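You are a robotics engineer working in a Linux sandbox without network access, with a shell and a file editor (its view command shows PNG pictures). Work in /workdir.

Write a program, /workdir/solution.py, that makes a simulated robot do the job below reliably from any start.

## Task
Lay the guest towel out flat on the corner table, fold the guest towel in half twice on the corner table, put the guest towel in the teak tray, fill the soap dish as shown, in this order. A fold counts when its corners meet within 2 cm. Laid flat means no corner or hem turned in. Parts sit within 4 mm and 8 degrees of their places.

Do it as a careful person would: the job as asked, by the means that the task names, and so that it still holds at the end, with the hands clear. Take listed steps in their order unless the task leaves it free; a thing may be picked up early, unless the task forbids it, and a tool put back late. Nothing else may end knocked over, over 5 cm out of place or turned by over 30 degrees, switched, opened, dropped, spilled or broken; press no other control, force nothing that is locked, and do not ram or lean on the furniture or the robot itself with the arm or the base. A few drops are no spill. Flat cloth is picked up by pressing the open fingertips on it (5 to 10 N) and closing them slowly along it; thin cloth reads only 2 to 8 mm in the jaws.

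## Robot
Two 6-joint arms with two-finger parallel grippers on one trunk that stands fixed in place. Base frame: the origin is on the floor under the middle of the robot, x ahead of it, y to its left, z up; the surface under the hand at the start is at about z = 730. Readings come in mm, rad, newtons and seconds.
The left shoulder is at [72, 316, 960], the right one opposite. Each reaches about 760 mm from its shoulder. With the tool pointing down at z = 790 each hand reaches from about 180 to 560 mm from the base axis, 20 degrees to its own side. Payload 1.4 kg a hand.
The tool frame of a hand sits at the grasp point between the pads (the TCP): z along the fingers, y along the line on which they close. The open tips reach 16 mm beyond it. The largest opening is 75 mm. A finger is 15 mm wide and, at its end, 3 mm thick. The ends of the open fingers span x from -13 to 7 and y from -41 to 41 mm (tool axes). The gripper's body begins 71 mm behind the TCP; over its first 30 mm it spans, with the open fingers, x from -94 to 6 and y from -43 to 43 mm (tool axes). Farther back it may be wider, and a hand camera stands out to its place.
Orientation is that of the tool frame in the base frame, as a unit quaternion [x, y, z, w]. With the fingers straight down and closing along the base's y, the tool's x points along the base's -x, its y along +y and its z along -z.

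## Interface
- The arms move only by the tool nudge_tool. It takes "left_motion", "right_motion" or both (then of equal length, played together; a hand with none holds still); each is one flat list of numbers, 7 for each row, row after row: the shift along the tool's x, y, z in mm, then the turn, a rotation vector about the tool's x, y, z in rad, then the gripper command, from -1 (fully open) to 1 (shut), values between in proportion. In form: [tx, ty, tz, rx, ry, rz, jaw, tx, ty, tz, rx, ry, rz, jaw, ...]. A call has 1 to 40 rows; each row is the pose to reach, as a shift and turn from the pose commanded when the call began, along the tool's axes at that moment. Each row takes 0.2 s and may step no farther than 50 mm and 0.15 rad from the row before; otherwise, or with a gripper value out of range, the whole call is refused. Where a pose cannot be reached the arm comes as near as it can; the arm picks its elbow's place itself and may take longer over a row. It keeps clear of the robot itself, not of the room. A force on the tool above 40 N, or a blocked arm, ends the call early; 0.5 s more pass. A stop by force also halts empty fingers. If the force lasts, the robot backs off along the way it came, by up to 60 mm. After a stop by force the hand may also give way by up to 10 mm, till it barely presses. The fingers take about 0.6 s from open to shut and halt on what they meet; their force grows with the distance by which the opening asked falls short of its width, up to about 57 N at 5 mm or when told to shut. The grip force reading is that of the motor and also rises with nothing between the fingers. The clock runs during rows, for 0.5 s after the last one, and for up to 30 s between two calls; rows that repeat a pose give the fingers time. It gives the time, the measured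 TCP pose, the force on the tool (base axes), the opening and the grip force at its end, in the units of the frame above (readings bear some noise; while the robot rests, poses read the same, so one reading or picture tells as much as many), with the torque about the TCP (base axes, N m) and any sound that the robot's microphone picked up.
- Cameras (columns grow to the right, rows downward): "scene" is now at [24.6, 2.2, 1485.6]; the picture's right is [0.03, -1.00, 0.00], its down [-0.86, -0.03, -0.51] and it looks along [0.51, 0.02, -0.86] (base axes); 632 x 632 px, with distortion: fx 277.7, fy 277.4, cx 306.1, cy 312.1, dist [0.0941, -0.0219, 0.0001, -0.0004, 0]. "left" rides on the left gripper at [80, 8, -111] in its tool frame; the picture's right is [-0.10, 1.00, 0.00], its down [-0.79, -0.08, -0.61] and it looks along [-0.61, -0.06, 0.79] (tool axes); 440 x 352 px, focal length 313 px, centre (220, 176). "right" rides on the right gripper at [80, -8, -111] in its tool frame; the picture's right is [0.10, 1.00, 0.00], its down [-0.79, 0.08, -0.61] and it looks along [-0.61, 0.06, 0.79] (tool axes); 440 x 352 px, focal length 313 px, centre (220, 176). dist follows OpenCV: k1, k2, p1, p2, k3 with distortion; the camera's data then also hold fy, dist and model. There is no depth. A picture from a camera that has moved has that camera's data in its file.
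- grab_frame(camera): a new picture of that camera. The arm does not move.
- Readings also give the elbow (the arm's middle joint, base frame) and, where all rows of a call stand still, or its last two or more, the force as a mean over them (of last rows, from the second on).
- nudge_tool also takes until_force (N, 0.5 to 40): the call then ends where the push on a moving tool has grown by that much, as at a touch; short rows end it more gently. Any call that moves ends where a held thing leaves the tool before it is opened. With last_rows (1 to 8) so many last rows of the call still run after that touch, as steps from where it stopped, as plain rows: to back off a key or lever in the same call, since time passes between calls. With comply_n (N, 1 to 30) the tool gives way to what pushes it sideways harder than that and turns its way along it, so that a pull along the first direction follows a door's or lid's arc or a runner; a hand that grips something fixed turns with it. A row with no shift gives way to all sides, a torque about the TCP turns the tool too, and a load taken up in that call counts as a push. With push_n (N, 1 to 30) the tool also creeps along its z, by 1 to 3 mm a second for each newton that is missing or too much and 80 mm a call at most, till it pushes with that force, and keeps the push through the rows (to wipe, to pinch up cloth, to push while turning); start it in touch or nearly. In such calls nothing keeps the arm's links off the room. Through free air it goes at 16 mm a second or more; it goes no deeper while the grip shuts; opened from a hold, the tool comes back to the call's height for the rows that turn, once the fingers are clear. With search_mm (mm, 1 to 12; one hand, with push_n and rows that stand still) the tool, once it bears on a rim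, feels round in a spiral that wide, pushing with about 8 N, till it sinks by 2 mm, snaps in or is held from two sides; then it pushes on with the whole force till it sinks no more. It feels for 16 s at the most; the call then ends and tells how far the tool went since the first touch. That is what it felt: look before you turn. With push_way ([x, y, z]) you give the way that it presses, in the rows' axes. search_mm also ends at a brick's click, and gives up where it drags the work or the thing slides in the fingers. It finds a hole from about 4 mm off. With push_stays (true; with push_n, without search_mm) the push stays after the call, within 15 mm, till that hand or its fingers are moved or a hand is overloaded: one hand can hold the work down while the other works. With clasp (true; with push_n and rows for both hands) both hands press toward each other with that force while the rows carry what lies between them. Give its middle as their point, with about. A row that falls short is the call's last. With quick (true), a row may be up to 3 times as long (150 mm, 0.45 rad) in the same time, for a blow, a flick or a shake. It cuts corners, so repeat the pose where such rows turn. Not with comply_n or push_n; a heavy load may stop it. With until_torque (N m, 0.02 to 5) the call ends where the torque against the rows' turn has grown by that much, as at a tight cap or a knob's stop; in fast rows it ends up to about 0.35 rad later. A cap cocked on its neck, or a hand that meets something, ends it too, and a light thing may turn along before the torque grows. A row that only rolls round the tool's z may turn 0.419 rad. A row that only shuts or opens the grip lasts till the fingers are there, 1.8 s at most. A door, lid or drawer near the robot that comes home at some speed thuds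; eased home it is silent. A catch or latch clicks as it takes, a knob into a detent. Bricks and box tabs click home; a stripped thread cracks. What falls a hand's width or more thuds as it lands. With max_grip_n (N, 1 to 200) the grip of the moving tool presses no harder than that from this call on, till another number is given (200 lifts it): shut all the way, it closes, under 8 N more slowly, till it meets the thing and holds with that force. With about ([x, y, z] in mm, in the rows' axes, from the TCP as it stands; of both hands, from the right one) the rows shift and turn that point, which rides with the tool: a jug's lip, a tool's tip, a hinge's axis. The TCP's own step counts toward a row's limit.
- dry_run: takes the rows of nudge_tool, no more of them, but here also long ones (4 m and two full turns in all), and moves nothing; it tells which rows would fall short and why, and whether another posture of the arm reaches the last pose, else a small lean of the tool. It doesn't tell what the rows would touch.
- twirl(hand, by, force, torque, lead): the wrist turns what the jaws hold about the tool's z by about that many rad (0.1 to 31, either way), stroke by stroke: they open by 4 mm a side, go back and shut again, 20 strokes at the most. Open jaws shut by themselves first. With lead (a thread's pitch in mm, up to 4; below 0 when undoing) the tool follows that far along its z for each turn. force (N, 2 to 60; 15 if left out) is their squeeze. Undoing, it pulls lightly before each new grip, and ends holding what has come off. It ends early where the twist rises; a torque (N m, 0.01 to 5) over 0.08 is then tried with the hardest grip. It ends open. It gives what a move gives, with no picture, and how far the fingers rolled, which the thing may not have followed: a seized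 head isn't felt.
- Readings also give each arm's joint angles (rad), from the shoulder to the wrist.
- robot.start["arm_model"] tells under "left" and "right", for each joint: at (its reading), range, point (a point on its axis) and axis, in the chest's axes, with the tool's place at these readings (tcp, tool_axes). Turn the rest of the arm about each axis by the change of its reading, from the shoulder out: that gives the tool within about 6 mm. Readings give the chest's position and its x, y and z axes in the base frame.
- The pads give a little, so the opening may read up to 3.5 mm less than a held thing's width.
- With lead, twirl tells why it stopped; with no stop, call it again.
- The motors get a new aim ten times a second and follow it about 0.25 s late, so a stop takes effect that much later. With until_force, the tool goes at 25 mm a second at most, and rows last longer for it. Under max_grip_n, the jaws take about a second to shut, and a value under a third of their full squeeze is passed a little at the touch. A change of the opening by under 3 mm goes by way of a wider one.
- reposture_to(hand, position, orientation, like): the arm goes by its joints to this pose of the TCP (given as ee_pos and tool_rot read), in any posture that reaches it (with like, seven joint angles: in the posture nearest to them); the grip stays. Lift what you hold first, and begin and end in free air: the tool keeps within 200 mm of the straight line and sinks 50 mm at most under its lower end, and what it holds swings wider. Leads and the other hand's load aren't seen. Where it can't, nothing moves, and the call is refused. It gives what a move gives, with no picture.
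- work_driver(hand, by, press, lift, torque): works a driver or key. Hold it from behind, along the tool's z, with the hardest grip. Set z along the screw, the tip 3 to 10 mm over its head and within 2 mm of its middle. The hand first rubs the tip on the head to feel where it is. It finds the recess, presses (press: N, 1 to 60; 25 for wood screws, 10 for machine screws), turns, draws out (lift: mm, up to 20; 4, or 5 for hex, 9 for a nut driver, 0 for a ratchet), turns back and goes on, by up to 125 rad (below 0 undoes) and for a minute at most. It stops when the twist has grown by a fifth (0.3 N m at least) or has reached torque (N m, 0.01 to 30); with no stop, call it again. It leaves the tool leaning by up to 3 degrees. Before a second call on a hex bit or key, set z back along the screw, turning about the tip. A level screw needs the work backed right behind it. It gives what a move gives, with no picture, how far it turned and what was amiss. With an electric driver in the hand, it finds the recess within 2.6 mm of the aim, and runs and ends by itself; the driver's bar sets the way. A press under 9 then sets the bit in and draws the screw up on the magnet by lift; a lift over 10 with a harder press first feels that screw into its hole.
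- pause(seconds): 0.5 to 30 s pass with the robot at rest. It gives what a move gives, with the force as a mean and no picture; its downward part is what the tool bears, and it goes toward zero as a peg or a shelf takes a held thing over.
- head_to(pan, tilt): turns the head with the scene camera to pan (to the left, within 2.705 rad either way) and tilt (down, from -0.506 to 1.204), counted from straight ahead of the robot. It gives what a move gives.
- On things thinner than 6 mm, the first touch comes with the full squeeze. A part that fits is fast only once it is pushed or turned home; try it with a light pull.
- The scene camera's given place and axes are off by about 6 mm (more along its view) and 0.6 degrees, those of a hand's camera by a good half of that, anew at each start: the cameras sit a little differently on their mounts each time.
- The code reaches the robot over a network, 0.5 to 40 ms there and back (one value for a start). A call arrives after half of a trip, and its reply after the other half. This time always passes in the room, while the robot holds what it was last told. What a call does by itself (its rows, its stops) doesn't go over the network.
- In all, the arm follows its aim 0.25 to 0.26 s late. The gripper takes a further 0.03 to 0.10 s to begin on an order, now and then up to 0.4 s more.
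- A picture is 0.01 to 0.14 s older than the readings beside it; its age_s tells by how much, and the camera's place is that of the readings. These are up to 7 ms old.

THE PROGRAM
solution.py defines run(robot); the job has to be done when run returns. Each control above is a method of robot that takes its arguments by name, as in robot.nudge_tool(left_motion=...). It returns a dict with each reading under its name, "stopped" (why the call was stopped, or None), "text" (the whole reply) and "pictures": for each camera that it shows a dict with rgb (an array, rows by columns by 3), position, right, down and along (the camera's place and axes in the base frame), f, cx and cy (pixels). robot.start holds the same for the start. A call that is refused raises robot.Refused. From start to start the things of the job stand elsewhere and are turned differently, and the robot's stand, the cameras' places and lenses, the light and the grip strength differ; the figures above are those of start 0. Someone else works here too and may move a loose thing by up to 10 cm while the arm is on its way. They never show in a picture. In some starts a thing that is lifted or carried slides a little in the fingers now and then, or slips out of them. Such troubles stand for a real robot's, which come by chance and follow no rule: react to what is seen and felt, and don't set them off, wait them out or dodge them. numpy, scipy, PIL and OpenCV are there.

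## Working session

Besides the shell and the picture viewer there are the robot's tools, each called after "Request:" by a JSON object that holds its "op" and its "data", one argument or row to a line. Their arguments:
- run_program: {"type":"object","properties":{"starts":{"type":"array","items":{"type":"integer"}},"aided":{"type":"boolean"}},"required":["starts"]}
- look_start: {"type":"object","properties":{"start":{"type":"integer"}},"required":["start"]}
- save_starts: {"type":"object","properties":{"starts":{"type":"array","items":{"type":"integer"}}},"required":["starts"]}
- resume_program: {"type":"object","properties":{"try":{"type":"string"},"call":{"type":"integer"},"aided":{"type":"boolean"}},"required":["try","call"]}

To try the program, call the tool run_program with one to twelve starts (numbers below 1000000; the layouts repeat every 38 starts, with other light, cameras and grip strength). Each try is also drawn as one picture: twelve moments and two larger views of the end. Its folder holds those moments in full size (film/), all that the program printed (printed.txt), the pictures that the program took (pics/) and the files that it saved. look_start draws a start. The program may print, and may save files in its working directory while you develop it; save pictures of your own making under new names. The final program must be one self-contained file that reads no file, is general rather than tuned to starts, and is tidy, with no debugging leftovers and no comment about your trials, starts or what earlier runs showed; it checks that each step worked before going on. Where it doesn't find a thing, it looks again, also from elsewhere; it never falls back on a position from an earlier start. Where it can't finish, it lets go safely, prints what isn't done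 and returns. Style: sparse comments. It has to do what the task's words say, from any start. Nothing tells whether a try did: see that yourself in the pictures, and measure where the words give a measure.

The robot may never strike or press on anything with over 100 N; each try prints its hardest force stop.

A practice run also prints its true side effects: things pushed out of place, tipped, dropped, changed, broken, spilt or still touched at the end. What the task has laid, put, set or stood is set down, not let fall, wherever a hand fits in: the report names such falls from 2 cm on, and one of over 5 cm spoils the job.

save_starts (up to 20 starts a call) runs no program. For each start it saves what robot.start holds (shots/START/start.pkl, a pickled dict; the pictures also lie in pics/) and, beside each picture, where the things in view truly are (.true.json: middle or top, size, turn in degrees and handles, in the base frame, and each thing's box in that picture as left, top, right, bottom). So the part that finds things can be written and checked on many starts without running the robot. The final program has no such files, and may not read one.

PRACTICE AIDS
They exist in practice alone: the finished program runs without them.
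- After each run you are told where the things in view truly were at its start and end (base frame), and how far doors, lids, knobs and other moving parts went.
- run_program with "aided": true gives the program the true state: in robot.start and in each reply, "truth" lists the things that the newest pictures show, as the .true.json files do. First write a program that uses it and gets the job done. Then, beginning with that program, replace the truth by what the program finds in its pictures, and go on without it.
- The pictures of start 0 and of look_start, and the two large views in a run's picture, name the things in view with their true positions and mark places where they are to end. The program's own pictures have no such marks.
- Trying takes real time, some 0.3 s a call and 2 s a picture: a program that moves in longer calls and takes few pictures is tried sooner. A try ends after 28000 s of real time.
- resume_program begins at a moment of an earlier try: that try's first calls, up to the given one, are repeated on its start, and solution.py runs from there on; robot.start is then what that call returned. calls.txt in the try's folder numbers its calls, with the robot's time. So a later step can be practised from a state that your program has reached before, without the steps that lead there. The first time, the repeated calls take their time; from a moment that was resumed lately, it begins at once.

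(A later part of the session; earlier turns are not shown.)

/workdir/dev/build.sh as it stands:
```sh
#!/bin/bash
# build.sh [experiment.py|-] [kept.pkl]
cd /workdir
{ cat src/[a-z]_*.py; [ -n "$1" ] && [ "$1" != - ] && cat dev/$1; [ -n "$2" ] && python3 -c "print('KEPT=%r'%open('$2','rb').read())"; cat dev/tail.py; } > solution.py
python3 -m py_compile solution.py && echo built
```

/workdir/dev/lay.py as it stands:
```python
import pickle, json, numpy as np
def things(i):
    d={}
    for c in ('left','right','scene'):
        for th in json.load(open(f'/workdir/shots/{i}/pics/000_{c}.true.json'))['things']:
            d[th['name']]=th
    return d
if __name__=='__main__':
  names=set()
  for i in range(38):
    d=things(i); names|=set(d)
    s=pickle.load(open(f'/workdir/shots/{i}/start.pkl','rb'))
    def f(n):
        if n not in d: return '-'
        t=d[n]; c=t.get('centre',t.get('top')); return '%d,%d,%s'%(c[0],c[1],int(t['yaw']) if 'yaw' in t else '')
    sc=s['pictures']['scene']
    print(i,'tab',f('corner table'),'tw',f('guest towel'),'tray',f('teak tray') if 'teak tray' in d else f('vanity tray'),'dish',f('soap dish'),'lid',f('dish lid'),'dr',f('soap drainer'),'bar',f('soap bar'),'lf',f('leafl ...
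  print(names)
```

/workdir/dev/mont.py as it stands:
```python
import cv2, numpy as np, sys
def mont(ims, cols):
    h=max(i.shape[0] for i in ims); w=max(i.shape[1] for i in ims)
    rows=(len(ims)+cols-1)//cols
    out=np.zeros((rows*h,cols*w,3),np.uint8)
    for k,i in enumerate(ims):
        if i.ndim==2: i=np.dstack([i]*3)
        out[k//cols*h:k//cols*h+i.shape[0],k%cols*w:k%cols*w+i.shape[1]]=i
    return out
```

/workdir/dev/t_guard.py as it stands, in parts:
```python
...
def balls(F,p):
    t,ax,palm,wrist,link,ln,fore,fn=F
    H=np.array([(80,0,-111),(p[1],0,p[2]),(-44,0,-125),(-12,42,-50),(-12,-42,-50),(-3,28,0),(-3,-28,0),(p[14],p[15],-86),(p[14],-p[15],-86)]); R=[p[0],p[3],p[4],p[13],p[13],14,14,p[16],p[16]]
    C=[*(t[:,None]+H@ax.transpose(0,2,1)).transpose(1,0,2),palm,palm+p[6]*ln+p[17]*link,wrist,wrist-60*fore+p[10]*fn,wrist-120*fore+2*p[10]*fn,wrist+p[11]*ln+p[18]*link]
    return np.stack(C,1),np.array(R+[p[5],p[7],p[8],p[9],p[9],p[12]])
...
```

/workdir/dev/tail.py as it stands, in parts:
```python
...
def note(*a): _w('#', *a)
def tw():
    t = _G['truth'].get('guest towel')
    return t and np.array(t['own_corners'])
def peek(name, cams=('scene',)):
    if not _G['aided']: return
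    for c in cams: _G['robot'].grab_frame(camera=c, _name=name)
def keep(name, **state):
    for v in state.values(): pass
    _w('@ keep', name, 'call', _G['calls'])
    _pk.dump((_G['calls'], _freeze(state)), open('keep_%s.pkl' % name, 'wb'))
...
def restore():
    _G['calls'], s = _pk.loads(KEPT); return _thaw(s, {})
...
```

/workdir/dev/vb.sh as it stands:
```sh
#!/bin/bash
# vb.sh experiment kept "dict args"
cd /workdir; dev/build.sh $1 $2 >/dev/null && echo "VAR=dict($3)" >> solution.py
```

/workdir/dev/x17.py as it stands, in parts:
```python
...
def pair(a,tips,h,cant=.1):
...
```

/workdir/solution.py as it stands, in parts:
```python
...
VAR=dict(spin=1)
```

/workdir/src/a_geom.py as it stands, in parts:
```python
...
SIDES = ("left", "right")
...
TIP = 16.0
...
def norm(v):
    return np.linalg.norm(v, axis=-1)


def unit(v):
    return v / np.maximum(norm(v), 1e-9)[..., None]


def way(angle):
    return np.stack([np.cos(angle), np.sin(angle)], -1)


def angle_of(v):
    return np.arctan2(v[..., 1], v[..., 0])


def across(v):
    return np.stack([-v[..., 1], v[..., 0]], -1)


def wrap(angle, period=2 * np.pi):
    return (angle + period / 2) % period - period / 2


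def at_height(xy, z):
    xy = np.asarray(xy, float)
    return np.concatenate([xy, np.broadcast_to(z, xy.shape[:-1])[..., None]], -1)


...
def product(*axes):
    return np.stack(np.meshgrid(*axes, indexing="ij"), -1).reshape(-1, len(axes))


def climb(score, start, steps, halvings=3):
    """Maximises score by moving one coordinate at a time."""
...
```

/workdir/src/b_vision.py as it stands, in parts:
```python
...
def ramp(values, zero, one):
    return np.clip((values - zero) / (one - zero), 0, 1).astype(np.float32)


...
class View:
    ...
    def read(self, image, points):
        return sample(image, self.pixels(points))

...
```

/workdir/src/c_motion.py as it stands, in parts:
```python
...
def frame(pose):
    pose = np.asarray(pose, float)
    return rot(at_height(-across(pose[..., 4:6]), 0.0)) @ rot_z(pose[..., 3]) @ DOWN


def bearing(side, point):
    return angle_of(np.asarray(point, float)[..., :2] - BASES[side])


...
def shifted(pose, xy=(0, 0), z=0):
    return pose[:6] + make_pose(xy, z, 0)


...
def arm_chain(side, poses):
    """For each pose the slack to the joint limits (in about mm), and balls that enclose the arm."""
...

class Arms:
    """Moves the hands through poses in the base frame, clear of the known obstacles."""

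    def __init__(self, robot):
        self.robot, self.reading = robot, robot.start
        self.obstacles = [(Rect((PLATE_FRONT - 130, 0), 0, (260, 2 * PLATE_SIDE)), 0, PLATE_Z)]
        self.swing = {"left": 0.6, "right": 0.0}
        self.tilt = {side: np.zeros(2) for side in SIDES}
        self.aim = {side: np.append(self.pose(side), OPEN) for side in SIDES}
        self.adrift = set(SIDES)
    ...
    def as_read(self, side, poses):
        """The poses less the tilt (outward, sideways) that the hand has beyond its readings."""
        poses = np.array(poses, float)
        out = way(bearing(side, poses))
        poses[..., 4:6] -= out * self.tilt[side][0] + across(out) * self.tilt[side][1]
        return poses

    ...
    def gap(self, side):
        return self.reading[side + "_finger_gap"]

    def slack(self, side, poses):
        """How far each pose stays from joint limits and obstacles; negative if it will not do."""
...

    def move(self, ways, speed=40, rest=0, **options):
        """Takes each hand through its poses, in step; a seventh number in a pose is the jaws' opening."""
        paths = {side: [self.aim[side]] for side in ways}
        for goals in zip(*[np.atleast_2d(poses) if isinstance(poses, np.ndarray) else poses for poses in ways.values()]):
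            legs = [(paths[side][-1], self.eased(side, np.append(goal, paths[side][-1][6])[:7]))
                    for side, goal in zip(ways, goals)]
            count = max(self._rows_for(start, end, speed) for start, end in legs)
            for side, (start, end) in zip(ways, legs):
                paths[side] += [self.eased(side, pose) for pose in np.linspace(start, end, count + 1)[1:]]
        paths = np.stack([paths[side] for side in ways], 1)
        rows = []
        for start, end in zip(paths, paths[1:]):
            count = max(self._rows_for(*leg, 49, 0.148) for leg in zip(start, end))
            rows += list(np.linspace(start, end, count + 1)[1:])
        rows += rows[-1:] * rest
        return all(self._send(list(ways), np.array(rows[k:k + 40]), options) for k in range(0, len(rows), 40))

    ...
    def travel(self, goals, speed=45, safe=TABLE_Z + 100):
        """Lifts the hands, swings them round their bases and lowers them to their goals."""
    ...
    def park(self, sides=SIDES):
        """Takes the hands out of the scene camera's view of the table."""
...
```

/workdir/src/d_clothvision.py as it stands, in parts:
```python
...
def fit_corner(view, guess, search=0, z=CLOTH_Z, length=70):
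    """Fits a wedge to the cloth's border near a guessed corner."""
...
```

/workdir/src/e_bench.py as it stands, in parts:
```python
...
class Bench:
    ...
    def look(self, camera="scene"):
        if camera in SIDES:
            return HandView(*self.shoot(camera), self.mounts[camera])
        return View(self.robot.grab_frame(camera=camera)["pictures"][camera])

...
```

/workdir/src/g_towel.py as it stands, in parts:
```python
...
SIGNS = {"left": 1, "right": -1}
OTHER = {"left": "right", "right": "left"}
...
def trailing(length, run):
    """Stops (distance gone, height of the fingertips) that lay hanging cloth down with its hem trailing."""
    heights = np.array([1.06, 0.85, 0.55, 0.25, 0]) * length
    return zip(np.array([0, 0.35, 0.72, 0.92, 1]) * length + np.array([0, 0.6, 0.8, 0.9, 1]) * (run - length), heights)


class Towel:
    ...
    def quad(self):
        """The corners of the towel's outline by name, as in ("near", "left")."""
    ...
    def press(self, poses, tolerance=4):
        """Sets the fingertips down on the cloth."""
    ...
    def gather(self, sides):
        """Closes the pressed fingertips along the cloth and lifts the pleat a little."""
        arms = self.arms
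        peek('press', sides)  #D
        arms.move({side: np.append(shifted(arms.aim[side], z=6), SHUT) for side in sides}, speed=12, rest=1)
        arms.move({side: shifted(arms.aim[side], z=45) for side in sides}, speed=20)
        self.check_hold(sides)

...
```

```bash
cd /workdir; cat src/e_bench.py dev/x17.py dev/x14.py dev/x11.py dev/sh.py; cat start0/pics/000_scene.true.json 2>/dev/null | head -c 3000; ls start0/pics
```

```text
# ---------------------------------------------------------------- the workplace

CLEARANCE = 32.0


class Bench:
    """The robot together with what it has seen of the table."""

    def __init__(self, robot):
        self.robot, self.arms = robot, Arms(robot)
        self.table = self.card = None
        self.things, self.stacked = {}, []
        self.mounts = {side: np.zeros(3) for side in SIDES}

    def shoot(self, side):
        hand = self.arms.pose(side)
        return self.robot.grab_frame(camera=side)["pictures"][side], hand, self.arms.as_read(side, hand), self.arms.gap(side)

    def look(self, camera="scene"):
        if camera in SIDES:
            return HandView(*self.shoot(camera), self.mounts[camera])
        return View(self.robot.grab_frame(camera=camera)["pictures"][camera])

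    def calibrate(self, side, name):
        """Learns the camera's mount from the fingers, and the hand's tilt from a thing that stands level."""
        arms, size = self.arms, SIZES[name]
        for _ in range(3):
            rect, shots = self.things[name], []
            for turn in (-0.7, 0, 0.7):
                heading = bearing(side, rect.centre) + turn
                pose = make_pose(rect.centre - 0.38 * size[0] * way(heading), TABLE_Z + 45 + 0.5 * size[0], heading)
                arms.travel({side: np.append(pose, OPEN)})
                shots.append(self.shoot(side))
            self.mounts[side] = find_mount([HandView(*shot, np.zeros(3)) for shot in shots])
            tilts = []
            for shot in shots:
                view = HandView(*shot, self.mounts[side])
                place, fit = fit_part(view, name, make_pose(rect.centre, TABLE_Z, rect.yaw), (42, 20, 0.18, 0.08))
                note('calib', side, self.mounts[side], fit, place[:3] - [*rect.centre, TABLE_Z], np.degrees(Rect((0, 0), bearing(side, view.hand), (0, 0)).local(-place[4:])))  #D
                if fit > 0.35:
                    tilts.append(Rect((0, 0), bearing(side, view.hand), (0, 0)).local(-place[4:]))
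            if len(tilts) > 1:
                return arms.add_tilt(side, np.median(tilts, 0))
            self.refresh()
        raise Trouble(f"the {name} is not in sight")

    def survey(self):
        self.arms.park()
        view = self.look()
        self.table = find_table(view)
        self.card = self.table and find_card(view, self.table)
        if not self.card:
            raise Trouble("the table is not in sight")
        table, card, (depth, length) = self.table, self.card, TABLE_SIZE
        walls = [Rect(table.world((depth / 2 + 200, 0)), table.yaw, (400, 3000)),
                 Rect(table.world((0, -length / 2 - 200)), table.yaw, (3000, 400))]
        self.arms.obstacles += [(wall, 0, 2500) for wall in walls] + [(walls[1].grown(200), 1380, 2500)]
        for up in np.linspace(0, CARD_HEIGHT, 5, endpoint=False):
            slab = Rect(card.world((up * CARD_SLOPE + 60, 0)), card.yaw, (120, CARD_WIDTH + 20))
            self.arms.obstacles.append((slab, TABLE_Z, TABLE_Z + up + CARD_HEIGHT / 5))
        self.arms.swing["right"] = np.clip((table.corners()[:, 1].min() + 560) / 350, -1.1, 0)
        self.refresh()

    def refresh(self, sides=SIDES):
        self.arms.park(sides)
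        view = self.look()
        self.things = find_things(view, self.table, self.card, self.stacked)
        return view


def choose_site(bench):
    """The patch of table for the flat towel that is easiest to reach and to clear."""
    table, things = bench.table, bench.things

    def cost(site):
        corners = site.corners()
        behind_plate = np.maximum(corners[:, 0] - PLATE_FRONT - 55, np.abs(corners[:, 1]) - PLATE_SIDE - 130)
        margins = [-table.distance(corners).max() - 22, behind_plate.min(), site.gap(bench.card) - 25,
                   site.gap(things["dish"]) - CLEARANCE]
        reaches = np.array([norm(corners[0] - BASES["left"]), norm(corners[1] - BASES["right"])])
        gaps = np.array([site.gap(rect) for rect in things.values()])
        return (-0.5 * np.minimum(margins, 0).sum() + (np.maximum(reaches - 500, 0) ** 2).sum() / 8000
                + (gaps < CLEARANCE).sum() + ramp(gaps, 80, CLEARANCE).sum() + reaches.sum() / 1000)

    spots = table.world(product(np.arange(-125, -50, 5), np.arange(-40, 101, 5)))
    return min((Rect(spot, table.yaw, (TOWEL_WIDTH, TOWEL_LENGTH)) for spot in spots), key=cost)


def tray_berth(bench, site):
    """The place nearest to the tray's own that leaves the site free."""
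    table, tray = bench.table, bench.things["tray"]
    skew = wrap(table.yaw - tray.yaw, np.pi)
    for share in (0, 0.5, 1):
        for shift in np.arange(0, 400, 5):
            berth = Rect(tray.centre - shift * table.axes[1], tray.yaw + share * skew, tray.size)
            if table.local(berth.corners())[:, 1].min() < 25 - TABLE_SIZE[1] / 2:
                break
            if site.gap(berth) > CLEARANCE + 45:
                return berth
    return berth


def slide_tray(bench, goal):
    """Slides the tray by its left rim."""
    arms = bench.arms
    for _ in range(4):
        tray = bench.things["tray"]
        yaw, turn = bench.table.yaw + wrap(tray.yaw - bench.table.yaw, np.pi), wrap(goal.yaw - tray.yaw, np.pi)
        note('tray off', tray.centre - goal.centre, np.degrees(turn))  #D
        if norm(goal.centre - tray.centre) < 22 and abs(turn) < 0.1:
            return
        track = [Rect(place, place[2], tray.size) for place in np.linspace([*tray.centre, yaw], [*goal.centre, yaw + turn], 3)]
        rims = [rect.world((0, tray.size[1] / 2 - 3)) for rect in track]
        grasp, cost = arms.stance("right", at_height(rims[0], TABLE_Z + SIZES["tray"][2]), yaw + np.array([0, np.pi]), cant=0.25)
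        if np.isinf(cost):
            break
        arms.travel({"right": np.append(shifted(grasp, z=35), 55)})
        arms.move({"right": grasp}, speed=15, rest=1)
        arms.grip(["right"], SHUT, speed=14)
        if arms.gap("right") > 1:
            arms.move({"right": [make_pose(rim, grasp[2] + 2, grasp[3] + rect.yaw - yaw, grasp[4:])
                                 for rim, rect in zip(rims[1:], track[1:])]}, speed=12, rest=1)
        arms.grip(["right"], 40)
        bench.refresh()
    raise Trouble("the tray did not slide to its place")


def stripe(w,s,c,h):
    a=w.arms; b=w.bench
    v=b.look(s)
    m=(1-v.colours['teal'])*ramp(v.light,-1.5,-1)*v.clear
    def sc(t):
        t=np.asarray(t)[...,None,:]; u,d=product(np.linspace(-45,45,19),[-16,-13,-7,-4,4,7,13,16]).T
        pts=c+way(h+t[...,1])*u[:,None]+across(way(h))*(d+t[...,0])[...,None]
        return (v.read(m,at_height(pts,733))*np.sign(10-abs(d))).mean(-1)
    T=product(np.arange(-35,36,2),np.arange(-3,4)*.05); t,val=climb(sc,T[sc(T).argmax()],[1,.02]); note('stripe',t[0],np.degrees(t[1]),val)
    return c+across(way(h))*t[0],h+t[1]
def pp(t):
    peek(t); K=tw(); note(K.tolist()); print(t,*(K[1:]-K[0]).astype(int),'max',int(norm((K[:,None]-K)[...,:2 if K[:,2].max()<765 else 3]).max()))
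def pair(a,tips,h,cant=.1):
    O={}
    for s,t in tips.items():
        ah,asd=product(np.arange(-.7,.91,.05),np.linspace(-cant,cant,5 if cant<.2 else 15)).T; hd=np.full(len(ah),bearing(s,t)+np.clip(wrap(h[s]-bearing(s,t)),-1.85,1.85))
        P=np.column_stack([np.zeros((len(ah),3)),hd,way(hd)*ah[:,None]+across(way(hd))*asd[:,None]]); P[:,:3]=t-TIP*frame(P)[:,:,2]
        c=ah**2+(4 if cant<.2 else 1)*asd**2+.1*np.maximum(3-a.slack(s,P),0); k=np.argsort(c)[:150]
        O[s]=P[k],c[k],arm_chain(s,a.as_read(s,P[k]))
    (P,u,(_,A,r)),(Q,v,(_,B,_))=O.values()
    c=u[:,None]+v+.1*np.maximum(12-(norm(A[:,None,:,None]-B[None,:,None])-r[:,None]-r).min((2,3)),0)
    i,j=np.unravel_index(c.argmin(),c.shape); note('pair %.2f'%c[i,j],P[i,:3],np.degrees(P[i,3:]),Q[j,:3],np.degrees(Q[j,3:]))
    return dict(zip(tips,(P[i],Q[j])))
def line(a,stops,span):
    W=[pair(a,{s:at_height(np.array([x,y])+SIGNS[s]*span/2*way(h),735+z) for s in SIDES},{s:h for s in SIDES},.7) for x,y,z,h in stops]
    return {s:[p[s] for p in W] for s in SIDES}
def letgo(a,d):
    a.move({s:[np.append(shifted(a.aim[s],15*d,5),60),shifted(a.aim[s],35*d,75)] for s in SIDES},speed=14)
    a.move({s:shifted(a.aim[s],(20,SIGNS[s]*70),40) for s in SIDES}); a.park()
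def fold2(w):
    a=w.arms; site=w.site; OP=VAR.get('op',75)
    Q,o=w.quad(); corners={s:Q['near',s] for s in SIDES}
    def on_edge(side,distance,above=0):
        corner=corners[side]; along=corner.out+np.pi+SIGNS[side]*corner.spread/2
        spot=corner.tip+distance*way(along)-VAR.get('inset',22)*SIGNS[side]*across(way(along))
        return tips_at(spot,make_pose((0,0),0,wrap(along)-SIGNS[side]*np.pi/2,-SIGNS[side]*.17*across(way(along))),above)
    a.travel({s:np.append(on_edge(s,75,33),OP) for s in SIDES})
    corners={s:fit_corner(w.bench.look(s),corners[s],27,length=100,z=736) for s in SIDES}
    note('near', [(c.tip, np.degrees([c.out, c.spread]), round(c.fit, 2)) for c in corners.values()])
    P={s:on_edge(s,VAR.get('mid',150),-4) for s in SIDES}
    w.press(P,1.5); w.gather(SIDES); print([a.gap(s) for s in SIDES]); peek('held',SIDES)
    d=-site.axes[0]
    for k,run in enumerate(VAR.get('runs',(200,110,150))):
        W={s:[shifted(p,(g-60)*d,z+16) for g,z in trailing(125,run)] for s,p in P.items()}
        a.move({s:shifted(W[s][0],z=20) for s in P},speed=20,rest=2); pp('up'); peek('up',SIDES[:1])
        a.move(W,speed=15,rest=1); pp('down%d'%run)
    a.move({s:[np.append(shifted(a.aim[s],15*d,5),60),shifted(a.aim[s],35*d,75)] for s in P},speed=14); a.park(); pp('q'); keep('q',w=w)
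def spin(w):
    a=w.arms; c=np.array([368.,110]); c1=c+[10,-80]; s='left'
    def at(f,z): return make_pose(c+(c1-c)*f,z,.3-1.65*f)
    a.travel({s:np.append(at(0,790),75)})
    a.move({s:[at(f,TOUCH_Z-8) for f in np.linspace(0,1,25)]},speed=12,rest=1)
    a.move({s:at(1,800)},speed=20); a.park(); pp('spun'); keep('spun',w=w)
def experiment(robot):
    w=restore()['w']
    if VAR.get('spin'): spin(w)
    fold2(w)
def stripe(w,s,c,h):
    a=w.arms; b=w.bench
    v=b.look(s)
    m=(1-v.colours['teal'])*ramp(v.light,-1.5,-1)*v.clear
    def sc(t):
        t=np.asarray(t)[...,None,:]; u,d=product(np.linspace(-45,45,19),[-16,-13,-7,-4,4,7,13,16]).T
        pts=c+way(h+t[...,1])*u[:,None]+across(way(h))*(d+t[...,0])[...,None]
        return (v.read(m,at_height(pts,738))*np.sign(10-abs(d))).mean(-1)
    T=product(np.arange(-35,36,2),np.arange(-3,4)*.05); t,val=climb(sc,T[sc(T).argmax()],[1,.02]); note('stripe',t[0],np.degrees(t[1]),val)
    return c+across(way(h))*t[0],h+t[1]
def pp(t):
    peek(t); K=tw(); pairs(t); print(t,'3-0',(K[3]-K[0])[:2],'2-1',(K[2]-K[1])[:2],'1-0',K[1]-K[0],'max',int(norm((K[:,None]-K)[...,:2 if K[:,2].max()<765 else 3]).max()))
def opts(a,side,xy,h):
    out=bearing(side,xy); k,ah,asd=product([0,np.pi],np.arange(-.7,.71,.05),[0]).T
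    hd=out+wrap(h+k-out); P=np.column_stack([np.zeros((len(k),3)),hd,way(hd)*ah[:,None]+across(way(hd))*asd[:,None]])
    P[:,:3]=at_height(xy,729.)-TIP*frame(P)[:,:,2]; ok=a.slack(side,P)>0
    return P[ok],ah[ok]
def best(a,p,q,h,m=7):
    res=[]
    for s,t in (SIDES,SIDES[::-1]):
        (P,u),(Q,v)=opts(a,s,p,h),opts(a,t,q,h)
        if not len(P) or not len(Q): continue
        _,A,r=arm_chain(s,P); _,B,_=arm_chain(t,Q)
        g=(norm(A[:,None,:,None]-B[None,:,None])-r[:,None]-r).min((2,3))
        c=np.maximum(abs(u)[:,None],abs(v))+.2*(abs(u)[:,None]+abs(v))+np.where(g<m,9,0)
        i,j=np.unravel_index(c.argmin(),c.shape)
        if c[i,j]<9: res.append((c[i,j],{s:P[i],t:Q[j]}))
    return min(res,key=lambda r:r[0])[1]
SHORT=[(0,235),(15,205),(60,150),(125,75),(190,0)]
def fold1(w):
    a=w.arms; site=w.site; old=w.trail; T=np.radians(VAR.get('turn',40))
    def trail(ends,direction,length,run):
        m=np.mean([e[:2] for e in ends.values()],0); R=Rect(VAR.get('at',(375,-20)),T,(0,0))
        old({s:make_pose(R.world(e[:2]-m),e[2],e[3]+T) for s,e in ends.items()},-way(T),length,170)
    w.trail=trail; w.fold_lengthwise(); del w.trail; a.park(); pp('half'); keep('half',w=w)
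def fold2(w):
    a=w.arms; b=w.bench; OP=75; site=w.site=Rect(w.site.centre,np.radians(VAR.get('turn',40)),w.site.size)
    Q,o=w.quad(); c0=np.mean([q.tip for q in Q.values()],0); h=angle_of(Q['near','left'].tip-Q['near','right'].tip)-np.pi/2
    d=across(way(h))*VAR.get('dir',1)
    P=best(a,c0+VAR['far']*way(h),c0+VAR['near']*way(h),h); note(P); far,near=P; out={far:way(h),near:-way(h)}
    a.travel({s:np.append(shifted(P[s],10*out[s]+(s==far)*100*np.array([0,1]),30),OP) for s in P})
    a.move({s:shifted(P[s],3*out[s],30) for s in P},speed=20,rest=1)
    for s in P:
        c,hs=stripe(w,s,c0+15*out[s],h); P[s]=shifted(P[s],c-c0-15*out[s]+12.5*across(way(h))+(hs-h)*40*across(out[s]))
    w.press(P,1.0); w.gather(SIDES); print([a.gap(s) for s in SIDES]); peek('held',SIDES)
    sh=np.array(VAR.get('sh',(-20,-40))); P={s:shifted(p,sh) for s,p in P.items()}
    for k,st in enumerate([SHORT,list(trailing(220,290)),SHORT]):
        W={s:[shifted(p,g*d,z+16) for g,z in st] for s,p in P.items()}; note([a.slack(s,np.array(W[s])) for s in W])
        if k: a.move({s:W[s][-2::-1] for s,p in P.items()},speed=25)
        a.move({s:shifted(p,z=265) for s,p in P.items()},speed=20,rest=2); pp('up'); peek('up',SIDES)
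        a.move(W,speed=20,rest=1); pp('down')
    a.move({s:[np.append(shifted(a.aim[s],15*d,5),60),shifted(a.aim[s],35*d+10*out[s],75)] for s in P},speed=14); a.move({far:shifted(a.aim[far],(0,100))}); a.park([far]); a.park(); pp('q'); keep('q',w=w)
def experiment(robot):
    w=restore()['w']
    if VAR.get('f1'): fold1(w)
    fold2(w)
def stripe(w,s,c,h,opening):
    a=w.arms; b=w.bench
    a.travel({s:np.append(make_pose(c,TOUCH_Z+28,h),opening)}); v=b.look(s)
    m=(1-v.colours['teal'])*ramp(v.light,-1.5,-1)*v.clear
    def sc(t):
        t=np.asarray(t)[...,None,:]; u,d=product(np.linspace(-45,45,19),[-16,-13,-7,-4,4,7,13,16]).T
        pts=c+way(h+t[...,1])*u[:,None]+across(way(h))*(d+t[...,0])[...,None]
        return (v.read(m,at_height(pts,738))*np.sign(10-abs(d))).mean(-1)
    T=product(np.arange(-35,36,2),np.arange(-3,4)*.05); t,val=climb(sc,T[sc(T).argmax()],[1,.02]); note('stripe',t[0],np.degrees(t[1]),val)
    return c+across(way(h))*t[0],h+t[1]
def pp(t):
    peek(t); K=tw(); pairs(t); print(t,'3-0',(K[3]-K[0])[:2],'2-1',(K[2]-K[1])[:2],'1-0',K[1]-K[0],'max',int(norm((K[:,None]-K)[...,:2 if K[:,2].max()<765 else 3]).max()))
def opts(a,side,xy,h):
    out=bearing(side,xy); k,ah,asd=product([0,np.pi],np.arange(-.7,.71,.05),[0]).T
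    hd=out+wrap(h+k-out); P=np.column_stack([np.zeros((len(k),3)),hd,way(hd)*ah[:,None]+across(way(hd))*asd[:,None]])
    P[:,:3]=at_height(xy,729.)-TIP*frame(P)[:,:,2]; ok=a.slack(side,P)>0
    return P[ok],ah[ok]
def best(a,p,q,h,m=2):
    res=[]
    for s,t in (SIDES,SIDES[::-1]):
        (P,u),(Q,v)=opts(a,s,p,h),opts(a,t,q,h)
        if not len(P) or not len(Q): continue
        _,A,r=arm_chain(s,P); _,B,_=arm_chain(t,Q)
        g=(norm(A[:,None,:,None]-B[None,:,None])-r[:,None]-r).min((2,3))
        c=np.maximum(abs(u)[:,None],abs(v))+.2*(abs(u)[:,None]+abs(v))+np.where(g<m,9,0)
        i,j=np.unravel_index(c.argmin(),c.shape)
        if c[i,j]<9: res.append((c[i,j],{s:P[i],t:Q[j]}))
    return min(res,key=lambda r:r[0])[1]
SHORT=[(0,240),(25,215),(75,160),(140,80),(200,0)]
def experiment(robot):
    S=restore(); w=S['w']; a=w.arms; b=w.bench; site=w.site
    OFF=VAR['off']; OP=75
    Q,o=w.quad(); c0=np.mean([q.tip for q in Q.values()],0); h=angle_of(Q['near','left'].tip-Q['near','right'].tip)-np.pi/2
    s='right'; c,hs=stripe(w,s,c0,h,OP); c=c+VAR.get('edge',12.5)*across(way(h)); d=site.axes[1]*VAR.get('dir',1)
    P=make_pose(c+OFF*way(h),TOUCH_Z-4,h); w.press({s:P},1.0); w.gather([s]); print(a.gap(s)); peek('held',[s])
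    a.move({s:shifted(P,z=265)},speed=20,rest=2); pp('up'); peek('up',[s])
    for k in range(3):
        if k: a.move({s:[shifted(P,g*d,z+12) for g,z in SHORT[::-1]]+[shifted(P,z=265)]},speed=25,rest=2)
        a.move({s:[shifted(P,g*d,z+16) for g,z in SHORT]},speed=20,rest=1); pp('down')
    a.move({s:[np.append(shifted(a.aim[s],15*d,5),60),shifted(a.aim[s],35*d,75)]},speed=14); a.park(); pp('q'); keep('q',w=w)
# sh.py cols run:pattern[:mode] ...   mode: t(top) T(top fine) r(raw) h(raw half) c(scene crop)
exec(open('/workdir/dev/load.py').read())
ims=[]
for a in sys.argv[2:]:
    run,pat,mode=(a.split(':')+['t'])[:3]
    for f in sorted(set(f for q in pat.split(',') for f in pics(run,q))):
        p=pic(f)[0]; m=mode if 'dist' in p or mode in 'rh' else 'r'
        im={'t':lambda:topim(p),'T':lambda:topim(p,size=(600,400),step=1.4),'s':lambda:topim(p,size=(760,520),step=3),'r':lambda:bgr(p['rgb']),'h':lambda:cv2.resize(bgr(p['rgb']),None,fx=.6,fy=.6,interpolation=cv2.INTER_AREA),'c':lambda:bgr(p['rgb'][130:430,120:500])}[m]()
        ims.append(label(im,f.split('start')[1][:-4]))
save(ims,int(sys.argv[1]))
000_left.json
000_left.png
000_right.json
000_right.png
000_scene.json
000_scene.png
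```

View /workdir/start0/pics/000_scene.png

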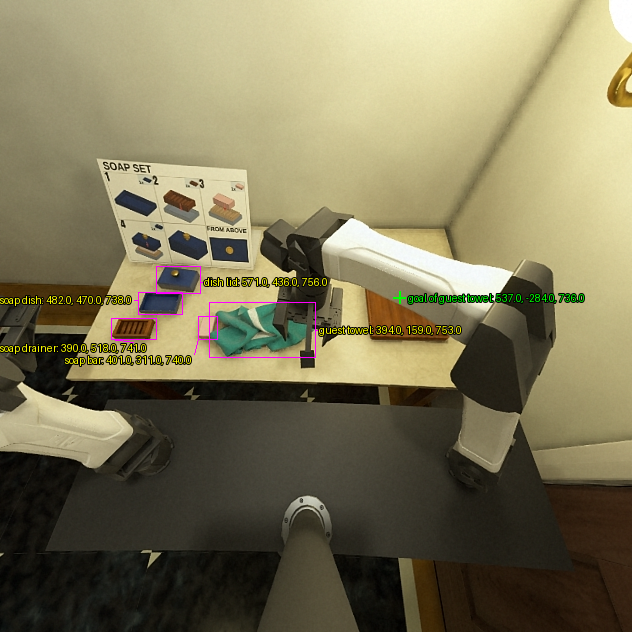

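```bash
cd /workdir; ls runs | tail -5; cat runs/044*/printed.txt | head -20; cut -c1-220 runs/044*/log.txt | head -40; ls runs/044*/*.pkl; cat dev/load.py dev/t_site.py
```

```text
040_start17
041_start17
042_start17
043_start17
044_start17
spun [ 24 -10  15] [276  67   0] [259  78   0] max 284
n.py", line 1110, in fold2
    w.press(P,1.5); w.gather(SIDES); print([a.gap(s) for s in SIDES]); peek('held',SIDES)
                    ~~~~~~~~^^^^^^^
  File "solution.py", line 934, in gather
    self.check_hold(sides)
    ~~~~~~~~~~~~~~~^^^^^^^
  File "solution.py", line 951, in check_hold
    raise Trouble("the towel is not in the fingers")
<run_path>.Trouble: the towel is not in the fingers

calls 109 sim 202.4 real 87
94 t175  l n17 [371.  109.8 792.8] [17 -3  1] F [1 0 1] g 74.5
95 t182  l n30 [382.9  33.9 753.3] [-77  -2   3] F [-1  3  5] g 74.5
96 t183  l n3 [379.7  31.9 797.9] [-77  -3   2] F [0 0 0] g 74.5
97 t188  l n23 [ 332.1  486.3 1208.6] [35 68 46] F [ 0 -1 -2] g 74.5
98 pic p001_s_spun [[275,-101,733],[299,-111,748],[551,-34,733],[534,-23,733]] 0.5 765.0
# [[275.0, -101.0, 733.0], [299.0, -111.0, 748.0], [551.0, -34.0, 733.0], [534.0, -23.0, 733.0]]
@ keep spun call 98
99 pic p002_s [[275,-101,733],[299,-111,748],[551,-34,733],[534,-23,733]] 0.5 765.0
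100 t194  l n24 [279.2  97.9 785.8] [-74   0  -7] F [0 2 2] g 74.5 r n24 [345.1 -78.2 781.2] [110  -3   9] F [ 0 -2  2] g 74.0
101 pic p003_l
102 pic p004_r
# near [(array([207.2,  89.9]), array([156.7,  93.4]), np.float64(0.5)), (array([ 285.3, -114.1]), array([-107.6,   91.1]), np.float64(0.45))]
103 t196  l n7 [349.6 133.4 762.1] [-67   1  -8] F [0 1 0] g 74.5 r n7 [408.6 -31.8 764. ] [117  -5   8] F [-2 -1  1] g 74.0
104 t197  l n1 [352.7 132.3 760.8] [-67   1  -8] F [-1  0  0] g 74.5 r n1 [410.8 -29.9 760.9] [117  -5   8] F [-2 -2  2] g 74.2
105 t198  l n4 [352.6 132.  760.9] [-67   1  -8] F [0 0 0] g 74.5 r n4 [409.3 -30.7 761.4] [117  -5   8] F [0 1 0] g 74.0 !! stopped in row 1 (left hand): the arm was blocked (arm near the other arm); the commanded pose 
106 pic p005_l_press
107 pic p006_r_press
108 t201  l n8 [351.8 133.4 764.8] [-67   0  -7] F [ 0 -1  0] g 0.0 r n8 [410.  -29.4 767.9] [116  -5   8] F [0 0 1] g 9.2
109 t202  l n3 [352.3 134.5 809.9] [-67   0  -7] F [-3  1 -2] g 0.0 r n3 [413.1 -29.5 809.6] [117  -5   8] F [ 2  1 -1] g 9.2
Traceback (most recent call last):
  File "solution.py", line 1190, in run
    try: _main(_G['robot'])
         ~~~~~^^^^^^^^^^^^^
  File "solution.py", line 1126, in experiment
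    fold2(w)
    ~~~~~^^^
  File "solution.py", line 1110, in fold2
    w.press(P,1.5); w.gather(SIDES); print([a.gap(s) for s in SIDES]); peek('held',SIDES)
                    ~~~~~~~~^^^^^^^
  File "solution.py", line 934, in gather
    self.check_hold(sides)
    ~~~~~~~~~~~~~~~^^^^^^^
  File "solution.py", line 951, in check_hold
    raise Trouble("the towel is not in the fingers")
<run_path>.Trouble: the towel is not in the fingers

runs/044_start17/keep_spun.pkl
runs/044_start17/p001_s_spun.pkl
runs/044_start17/p002_s.pkl
runs/044_start17/p003_l.pkl
runs/044_start17/p004_r.pkl
runs/044_start17/p005_l_press.pkl
runs/044_start17/p006_r_press.pkl
import glob, pickle, time, sys
for _f in sorted(glob.glob('/workdir/src/[a-z]_*.py')): exec(compile(open(_f).read(),_f,'exec'))
from mont import mont
from lay import things as true_things
np.set_printoptions(precision=1,suppress=True,linewidth=170)
NAMES={'tray':'teak tray','dish':'soap dish','lid':'dish lid','drainer':'soap drainer','bar':'soap bar'}
def poly(im,uv,c=(0,0,255),closed=True): cv2.polylines(im,[np.round(np.asarray(uv)*16).astype(np.int32)],closed,c,1,cv2.LINE_AA,4)
def label(im,t): cv2.putText(im,str(t),(3,14),0,0.5,(0,0,255),1); return im
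def bgr(a): return np.ascontiguousarray(np.clip(a,0,255)[...,::-1].astype(np.uint8))
def save(ims,c): cv2.imwrite('/workdir/v/s.png',mont(ims,c))
def pic(path):
    p,t,l=pickle.load(open(path,'rb')); p['rgb']=cv2.imdecode(p['rgb'],-1); return p,{x['name']:x for x in t or []},l
def pics(run,pat): return sorted(glob.glob('/workdir/runs/%s/p*%s*.pkl'%(run if '_' in run else run+'_*',pat)))
def topim(p,c=None,size=(760,520),step=2,z=733):
    v=View(p)
    if c is None:
        g=Grid(Rect((480,-100),0,(700,1400)),5); m=v.chart(v.colours['teal'],g,z)>.5; c=g.points[m].mean(0) if m.any() else (450,0)
    g=Grid(Rect(c,-np.pi/2,size),step); return bgr(v.chart(np.float32(p['rgb']),g,z))[::-1].copy()
def handview(p,l,s='left',mount=np.zeros(3),tilt=(0,0)):
    r=pose_of(s,l[s+'_ee_pos'],Rotation.from_quat(l[s+'_tool_rot']).as_matrix()); o=way(bearing(s,r))
    return HandView(p,r+np.r_[0,0,0,0,o*tilt[0]+across(o)*tilt[1]],r,l[s+'_finger_gap'],np.array(mount))
def f1(a): return '['+' '.join('%.1f'%x for x in a)+']'
def drawpart(im,v,name,place):
    P,_,W=edge_points(name,place,v.eye,12)
    for u in v.pixels(P[W>0.1]): cv2.circle(im,tuple(np.round(u*16).astype(int)),5,(0,0,255),-1,cv2.LINE_AA,4)
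    return im
def retilt(v,t):
    h=v.hand+np.r_[0,0,0,0,t]; R=frame(h)@frame(v.hand).T; v.eye=h[:3]+R@(v.eye-h[:3]); v.axes=R@v.axes; v.hand=h
exec(open('load.py').read())
class B: pass
for s in range(38):
    v=View(pickle.load(open(f'../shots/{s}/start.pkl','rb'))['pictures']['scene']); T=true_things(s); b=B()
    if 'soap dish' in T: b.table=Rect(np.array(T['soap dish']['centre'][:2])+[63,-390],0,TABLE_SIZE)
    else: b.table=find_table(v)
    b.card=find_card(v,b.table); b.things={n:Rect(T[N]['centre'],np.radians(T[N]['yaw']+90*(n=='tray')),SIZES[n]) for n,N in NAMES.items() if N in T}
    b.things.setdefault('dish',Rect(b.table.world((-63,390)),b.table.yaw+np.pi/2,SIZES['dish'])); b.things.setdefault('tray',Rect(b.table.world((-40,-300)),b.table.yaw,SIZES['tray']))
    site=choose_site(b); c=site.corners()
    print(s,site.centre.astype(int),b.table.local(site.centre).round().astype(int),int(norm(c[0]-BASES['left'])),int(norm(c[1]-BASES['right'])),' '.join('%s%d'%(n[:2],site.gap(r)) for n,r in b.things.items() if site.gap(r)<CLEARANCE),end=' | ' if s%2==0 else '\n')
```

```bash
cd /workdir; python3 - <<'E'
s=open('src/c_motion.py').read()
s=s.replace('''class Arms:
''','''def arm_gaps(one, other, radii):
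    """The gaps between arms given by the centres of their balls."""
    return (norm(one[..., :, None, :] - other[..., None, :, :]) - radii[:, None] - radii).min((-1, -2))


class Arms:
''')
s=s.replace('''    def move(self, ways,''','''    def pair(self, tips, headings, cant=0.05, last=None):
        """Poses with both hands' fingertips at given points, leaning clear of each other, and their cost."""
        options = []
        for side in SIDES:
            choices = np.atleast_1d(headings[side])
            heading, ahead, aside = product(choices, np.arange(-0.9, 0.91, 0.05), np.linspace(-cant, cant, 3 + 2 * int(10 * cant))).T
            out = bearing(side, tips[side])
            lean = way(heading) * ahead[:, None] + across(way(heading)) * aside[:, None]
            poses = np.column_stack([np.tile(tips[side], (len(lean), 1)), out + wrap(heading - out), lean])
            poses[:, :3] -= TIP * frame(poses)[:, :, 2]
            cost = norm(lean) ** 2 + 0.1 * np.maximum(3 - self.slack(side, poses), 0)
            cost += norm(lean - last[side][4:6]) ** 2 if last else 0.01 * np.abs(poses[:, 3] - out)
            best = np.argsort(cost)[:120]
            options.append((poses[best], cost[best], *arm_chain(side, self.as_read(side, poses[best]))[1:]))
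        (lefts, left_cost, left_balls, radii), (rights, right_cost, right_balls, _) = options
        gaps = arm_gaps(np.float32(left_balls[:, None]), np.float32(right_balls), np.float32(radii))
        cost = left_cost[:, None] + right_cost + 0.1 * np.maximum(12 - gaps, 0) + 0.004 * np.maximum(28 - gaps, 0)
        left, right = np.unravel_index(cost.argmin(), cost.shape)
        return {"left": lefts[left], "right": rights[right]}, cost.min()

    def move(self, ways,''')
open('src/c_motion.py','w').write(s)
E
cat > dev/t_pair4.py <<'E'
exec(open('/workdir/dev/load.py').read())
class R: start=pickle.load(open('/workdir/shots/0/start.pkl','rb'))
a=Arms(R)
def show(P,c): return '%.2f'%c
for x in (380,420,470):
  for y in (50,0,-50,-100,-150,-200,-250):
    o=[]
    for far in SIDES:
        near=OTHER[far]
        f=lambda y,z,cant,H,th=0:a.pair({far:at_height(np.array([x,y])+125*way(th),z),near:at_height(np.array([x,y])-125*way(th),z)},H,cant)
        P,c=f(y,733.,.05,{s:[0,np.pi] for s in SIDES}); H={s:P[s][3] for s in P}
        o+=[far[0],'%5.2f'%c,'h%d%d'%tuple(abs(H[s])>1 for s in (far,near)),'up %5.2f'%f(y,985.,.7,H)[1],'L %5.2f'%f(y+230,735.,.7,H)[1],'R %5.2f |'%f(y-230,735.,.7,H)[1]]
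    print(x,'%4d'%y,*o)
E
cd dev; time python3 t_pair4.py; python3 t_site.py
```

```text
380   50 l  0.11 h00 up  0.26 L  0.46 R  0.56 | r  2.13 h01 up  0.45 L  5.37 R  0.10 |
380    0 l  0.55 h00 up  0.33 L  0.33 R  0.77 | r  0.55 h00 up  0.33 L  0.77 R  0.33 |
380  -50 l  2.13 h01 up  0.45 L  0.10 R  5.37 | r  0.11 h00 up  0.26 L  0.56 R  0.46 |
380 -100 l  2.75 h01 up  0.63 L  0.22 R  7.92 | r  0.06 h00 up  0.19 L  0.42 R  1.76 |
380 -150 l  3.80 h01 up  0.90 L  0.38 R 11.12 | r  0.08 h00 up  0.19 L  0.31 R  4.07 |
380 -200 l  7.40 h01 up  1.27 L  0.60 R 13.64 | r  0.32 h01 up  0.18 L  0.91 R  5.93 |
380 -250 l 10.71 h10 up  2.64 L  2.60 R 17.85 | r  2.97 h01 up  0.30 L  0.62 R 10.85 |
420   50 l  0.10 h00 up  0.41 L  0.29 R  0.66 | r  1.29 h00 up  0.54 L  3.58 R  0.05 |
420    0 l  0.20 h00 up  0.43 L  0.14 R  1.30 | r  0.20 h00 up  0.43 L  1.30 R  0.14 |
420  -50 l  1.29 h00 up  0.54 L  0.05 R  3.58 | r  0.10 h00 up  0.41 L  0.66 R  0.29 |
420 -100 l  2.41 h01 up  0.96 L  0.04 R  9.94 | r  0.04 h00 up  0.36 L  0.42 R  0.78 |
420 -150 l  4.88 h01 up  1.31 L  0.10 R 12.62 | r  0.03 h00 up  0.36 L  0.33 R  3.02 |
420 -200 l  9.13 h10 up  3.41 L  3.46 R 15.18 | r  0.03 h01 up  0.30 L  0.40 R  6.68 |
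420 -250 l 12.23 h10 up  3.34 L  3.47 R 19.56 | r  2.26 h01 up  0.40 L  0.21 R 11.57 |
470   50 l  0.35 h00 up  0.60 L  0.41 R  1.81 | r  0.82 h00 up  0.82 L  6.23 R  0.14 |
470    0 l  0.53 h00 up  0.69 L  0.24 R  3.46 | r  0.53 h00 up  0.69 L  3.46 R  0.24 |
470  -50 l  0.82 h00 up  0.82 L  0.14 R  6.23 | r  0.35 h00 up  0.60 L  1.81 R  0.41 |
470 -100 l  2.20 h00 up  0.96 L  0.15 R  9.94 | r  0.19 h00 up  0.56 L  0.73 R  0.69 |
470 -150 l  4.49 h00 up  1.14 L  0.21 R 13.82 | r  0.13 h00 up  0.60 L  0.54 R  2.77 |
470 -200 l  7.22 h10 up  4.06 L  4.75 R 17.66 | r  0.13 h01 up  0.65 L  0.71 R  7.91 |
470 -250 l 11.20 h10 up  4.41 L  5.14 R 21.91 | r  2.26 h01 up  0.68 L  0.50 R 12.76 |
0 [425  40] [-120  -40] 515 522 ba0 tr-100 | 1 [425 -35] [-120  -15] 521 515 tr-81 ba-28
2 [ 375 -210] [-120  -40] 532 491 tr-142 | 3 [375  40] [-120  -40] 465 473 dr-10 tr-100
4 [ 425 -215] [-120    5] 579 540 tr-124 dr-40 ba-45 | 5 [ 425 -115] [-120    5] 540 519 tr-16 li-35 ba-13
6 [475   0] [-120  -30] 567 567 dr10 ba13 tr-90 | 7 [425 -20] [-120   50] 519 515 ba-61
8 [ 425 -145] [-120  -25] 550 523 tr-127 | 9 [425 -60] [-120  -40] 526 515 tr-100
10 [ 375 -110] [-120  -40] 491 468 tr-108 dr6 | 11 [375 -65] [-120    5] 479 465 dr-44 ba-53 tr-55
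12 [ 375 -165] [-120    5] 512 479 tr-76 dr-35 | 13 [375 -60] [-120  -40] 477 465 tr-148
14 [ 346 -229] [-125   55] 727 306 tr14 li-66 di31 | 15 [ 425 -110] [-120  -40] 539 518 tr-136
16 [476  45] [-120  -40] 568 573 tr-95 ba-8 | 17 [375  40] [-120  -40] 465 473 tr-81
18 [ 375 -360] [-70 -40] 619 558 tr-100 | 19 [ 465 -141] [-120  -40] 586 562 tr-118
20 [375 -65] [-120    5] 479 465 li-11 ba-21 tr-55 | 21 [ 350 -160] [-95 -40] 487 453 tr-109 ba11
22 [475 -10] [-120  -40] 568 566 tr-116 li17 | 23 [425  40] [-120  -40] 515 522 li26 dr-3 tr-100
24 [475 -60] [-120  -40] 575 565 tr-133 | 25 [375   0] [-120  -30] 467 467 tr-90
26 [ 375 -110] [-120  -40] 491 468 tr-100 | 27 [ 375 -110] [-120  -40] 491 468 tr-78 dr-1
28 [ 425 -160] [-120  -40] 556 526 tr-100 | 29 [ 425 -160] [-120  -40] 556 526 tr-133 ba-4
30 [ 425 -110] [-120  -40] 539 518 ba11 tr-100 | 31 [ 375 -365] [-120    5] 623 561 tr-114 li-22
32 [ 375 -210] [-120  -40] 532 491 tr-131 | 33 [ 425 -160] [-120  -40] 556 526 tr-136
34 [375 -65] [-120    5] 479 465 tr-100 ba-25 | 35 [ 425 -260] [-120  -40] 601 556 tr-100
36 [375 -80] [-120  -10] 482 465 tr-60 ba-22 | 37 [475 -30] [-120  -10] 570 565 tr-70
real	0m20.354s
user	0m17.705s
sys	0m2.683s
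```

```bash
cd /workdir; cat > dev/x18.py <<'E'
def stripe(w,s,c,h):
    a=w.arms; b=w.bench
    v=b.look(s)
    m=(1-v.colours['teal'])*ramp(v.light,-1.5,-1)*v.clear
    def sc(t):
        t=np.asarray(t)[...,None,:]; u,d=product(np.linspace(-45,45,19),[-16,-13,-7,-4,4,7,13,16]).T
        pts=c+way(h+t[...,1])*u[:,None]+across(way(h))*(d+t[...,0])[...,None]
        return (v.read(m,at_height(pts,733))*np.sign(10-abs(d))).mean(-1)
    T=product(np.arange(-35,36,2),np.arange(-3,4)*.05); t,val=climb(sc,T[sc(T).argmax()],[1,.02]); note('stripe',t[0],np.degrees(t[1]),val)
    return c+across(way(h))*t[0],h+t[1]
def pp(t):
    peek(t); K=tw(); note(K.tolist()); f=lambda i,j:(K[i]-K[j]).astype(int); print(t,f(1,0),f(2,3),f(3,0),'max',int(norm((K[:,None]-K)[...,:2 if K[:,2].max()<765 else 3]).max()))
def follow(a,E,stops,**kw):
    last={s:a.aim[s] for s in SIDES}; W=[]
    for xy,z in stops:
        last,c=a.pair({s:at_height(E[s]+xy,735.+z) for s in SIDES},{s:last[s][3] for s in SIDES},.7,last); W.append(last); note('pair %.2f'%c,*[np.r_[p[:3],np.degrees(p[3:])].astype(int) for p in last.values()])
    a.move({s:[p[s] for p in W] for s in SIDES},**kw)
def letgo(a,d,E):
    a.move({s:[np.append(shifted(a.aim[s],15*d,5),60),shifted(a.aim[s],35*d+10*unit(E[s]-E[OTHER[s]]),75)] for s in SIDES},speed=14)
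def fold1(w):
    a=w.arms; h=0; H={s:[0,np.pi] for s in SIDES}
    Q,o=w.quad(); far=VAR['far']; near=OTHER[far]
    E={far:(Q['far','left'].tip+Q['far','right'].tip)/2-[25,0],near:(Q['near','left'].tip+Q['near','right'].tip)/2+[25,0]}; note(E)
    if 'E' in VAR: E=dict(zip((far,near),np.array(VAR['E'],float)))
    P,c=a.pair({s:at_height(e,733.) for s,e in E.items()},H)
    for s in (far,near): a.travel({s:np.append(shifted(P[s],(5,SIGNS[s]*10),28),56)})
    for s,k in ((far,-25),(near,45)):
        c,hs=stripe(w,s,E[s]+k*way(h),h); e=c-k*way(hs)+VAR['edge']*12.5*across(way(h)); P[s]=shifted(P[s],e-E[s]); E[s]=e
    w.press(P,1.5); w.gather(SIDES); print([a.gap(s) for s in SIDES]); peek('held',SIDES)
    follow(a,E,[((0,0),120),((0,0),250)],speed=20,rest=3); pp('up'); keep('up1',w=w,E=E)
    return E
def lay1(w,E):
    a=w.arms; d=np.array([0,VAR['dir']])
    for k,run in enumerate(VAR['runs1']):
        if k: follow(a,E,[(d*150,130),(d*60,230)],speed=25)
        follow(a,E,[(d*(230-run),250)],speed=20,rest=3); pp('up')
        follow(a,E,[(d*(230-run+g),z) for g,z in trailing(225,run)],speed=20,rest=1); pp('down%d'%run)
    letgo(a,d,E); a.park(['left' if d[1]>0 else 'right']); a.park(); pp('half'); keep('half',w=w)
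def fold2(w):
    a=w.arms; OP=VAR.get('op',75)
    Q,o=w.quad(); note([(k,q.tip) for k,q in Q.items()])
    E={s:(Q['far',s].tip+Q['near',s].tip)/2 for s in SIDES}; u=unit(E['left']-E['right']); E={s:E[s]-SIGNS[s]*u*VAR.get('inset',22) for s in E}
    P,c=a.pair({s:at_height(e,729.) for s,e in E.items()},{s:angle_of(-SIGNS[s]*u) for s in SIDES}); note(c,P)
    a.travel({s:np.append(shifted(P[s],(-75,SIGNS[s]*10),36),OP) for s in P})
    for s in SIDES:
        c=fit_corner(w.bench.look(s),Q['near',s],27,z=736); e=c.tip-Q['near',s].tip; note(s,e,c.fit); P[s]=shifted(P[s],e); E[s]=E[s]+e
    w.press(P,1.5); w.gather(SIDES); print([a.gap(s) for s in SIDES]); peek('held',SIDES)
    follow(a,E,[((0,0),160)],speed=20,rest=3); keep('up2',w=w,E=E)
    return E
def lay2(w,E):
    a=w.arms; d=np.array([-1,0])
    for run in VAR.get('runs2',(200,110,150)):
        follow(a,E,[(-60*d,160)],speed=20,rest=3); pp('up')
        follow(a,E,[((g-60)*d,z+8) for g,z in trailing(125,run)],speed=15,rest=1); pp('down%d'%run)
    letgo(a,d,E); a.park(); pp('q'); keep('q',w=w)
def experiment(robot):
    S=restore(); w=S['w']; E=S.get('E'); w.arms.obstacles[0]=Arms(robot).obstacles[0]; do=VAR['do']
    if 'a' in do: E=fold1(w)
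    if 'b' in do: lay1(w,E)
    if 'c' in do: E=fold2(w)
    if 'd' in do: lay2(w,E)
E
dev/vb.sh x18.py runs/020_start17/keep_flat.pkl "do='abcd',far='left',E=[[526,30],[284,30]],edge=1,dir=-1,runs1=(200,300,260)"
```

```text
(no output)
```

Request:
{"op": "resume_program", "data": {
  "try": "020_start17",
  "call": 72,
  "aided": true
}}

```text
start 17: the program ran to its end; ended at 259 s after 67 calls; force stops 0; side effects: none; picture: runs/045_start17/film.png
truly, at the start (base frame, mm): guest towel middle [376.0, 196.0, 753.0], its own corners [[378.0, 302.0, 733.0], [349.0, 139.0, 733.0], [409.0, 27.0, 733.0], [420.0, 320.0, 733.0]], 23% lying open; corner table top [495.0, 80.0, 730.0], turned -90.0 degrees; vanity tray top [439.0, -254.0, 736.0], turned -74.0 degrees; soap drainer middle [289.0, 532.0, 741.0], turned 136.0 degrees; soap bar middle [341.0, 408.0, 740.0], turned -4.0 degrees; dish lid middle [541.0, 511.0, 756.0], turned -94.0 degrees; soap dish middle [432.0, 470.0, 738.0], turned -90.0 degrees; teak tray middle [439.0, -254.0, 744.0], turned -74.0 degrees
truly, at the end (base frame, mm): guest towel middle [373.0, -114.0, 744.0], its own corners [[431.0, 43.0, 735.0], [374.0, -88.0, 732.0], [477.0, -77.0, 734.0], [437.0, 36.0, 733.0]], 32% lying open; corner table top [495.0, 80.0, 730.0], turned -90.0 degrees; vanity tray top [439.0, -362.0, 736.0], turned -91.0 degrees; soap drainer middle [289.0, 532.0, 741.0], turned 136.0 degrees; soap bar middle [341.0, 408.0, 740.0], turned -4.0 degrees; dish lid middle [541.0, 511.0, 756.0], turned -94.0 degrees
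[3.8, 3.8]
up [-35 -64  41] [-17  20   0] [250 -83  17] max 286
up [-48 -59  46] [-30  -8   1] [265 -50  23] max 313
down200 [ -26 -135    1] [-49 -12   0] [292 -44   0] max 330
up [-29  24  46] [-35  15   3] [270  17  18] max 300
down300 [-60 -95   0] [-56 -13   0] [291 -55   0] max 353
up [-29  13  46] [-31  14   2] [276 -10  21] max 306
down260 [-44 -84   0] [-47 -25   0] [295 -36   0] max 342
half [-45 -84   0] [-47 -26   0] [294 -33   0] max 342
[6.5, 8.4]
up [ -86 -125  -46] [ -38 -109  -65] [ 6  5 19] max 172
down200 [ -59 -140   -3] [  53 -106   -4] [ -4 -15   3] max 151
up [ -89 -126  -48] [ -17 -121  -65] [ 1  1 17] max 168
down110 [ -69 -136   -2] [  15 -114    1] [15 -6 -2] max 154
up [ -76 -133  -47] [  -4 -119  -65] [ 1 -4 18] max 163
down150 [ -55 -133   -2] [  45 -120    1] [ 6 -7 -1] max 143
q [ -57 -131   -3] [  40 -113    1] [ 6 -7 -2] max 142
calls 139 sim 259.1 real 459
```

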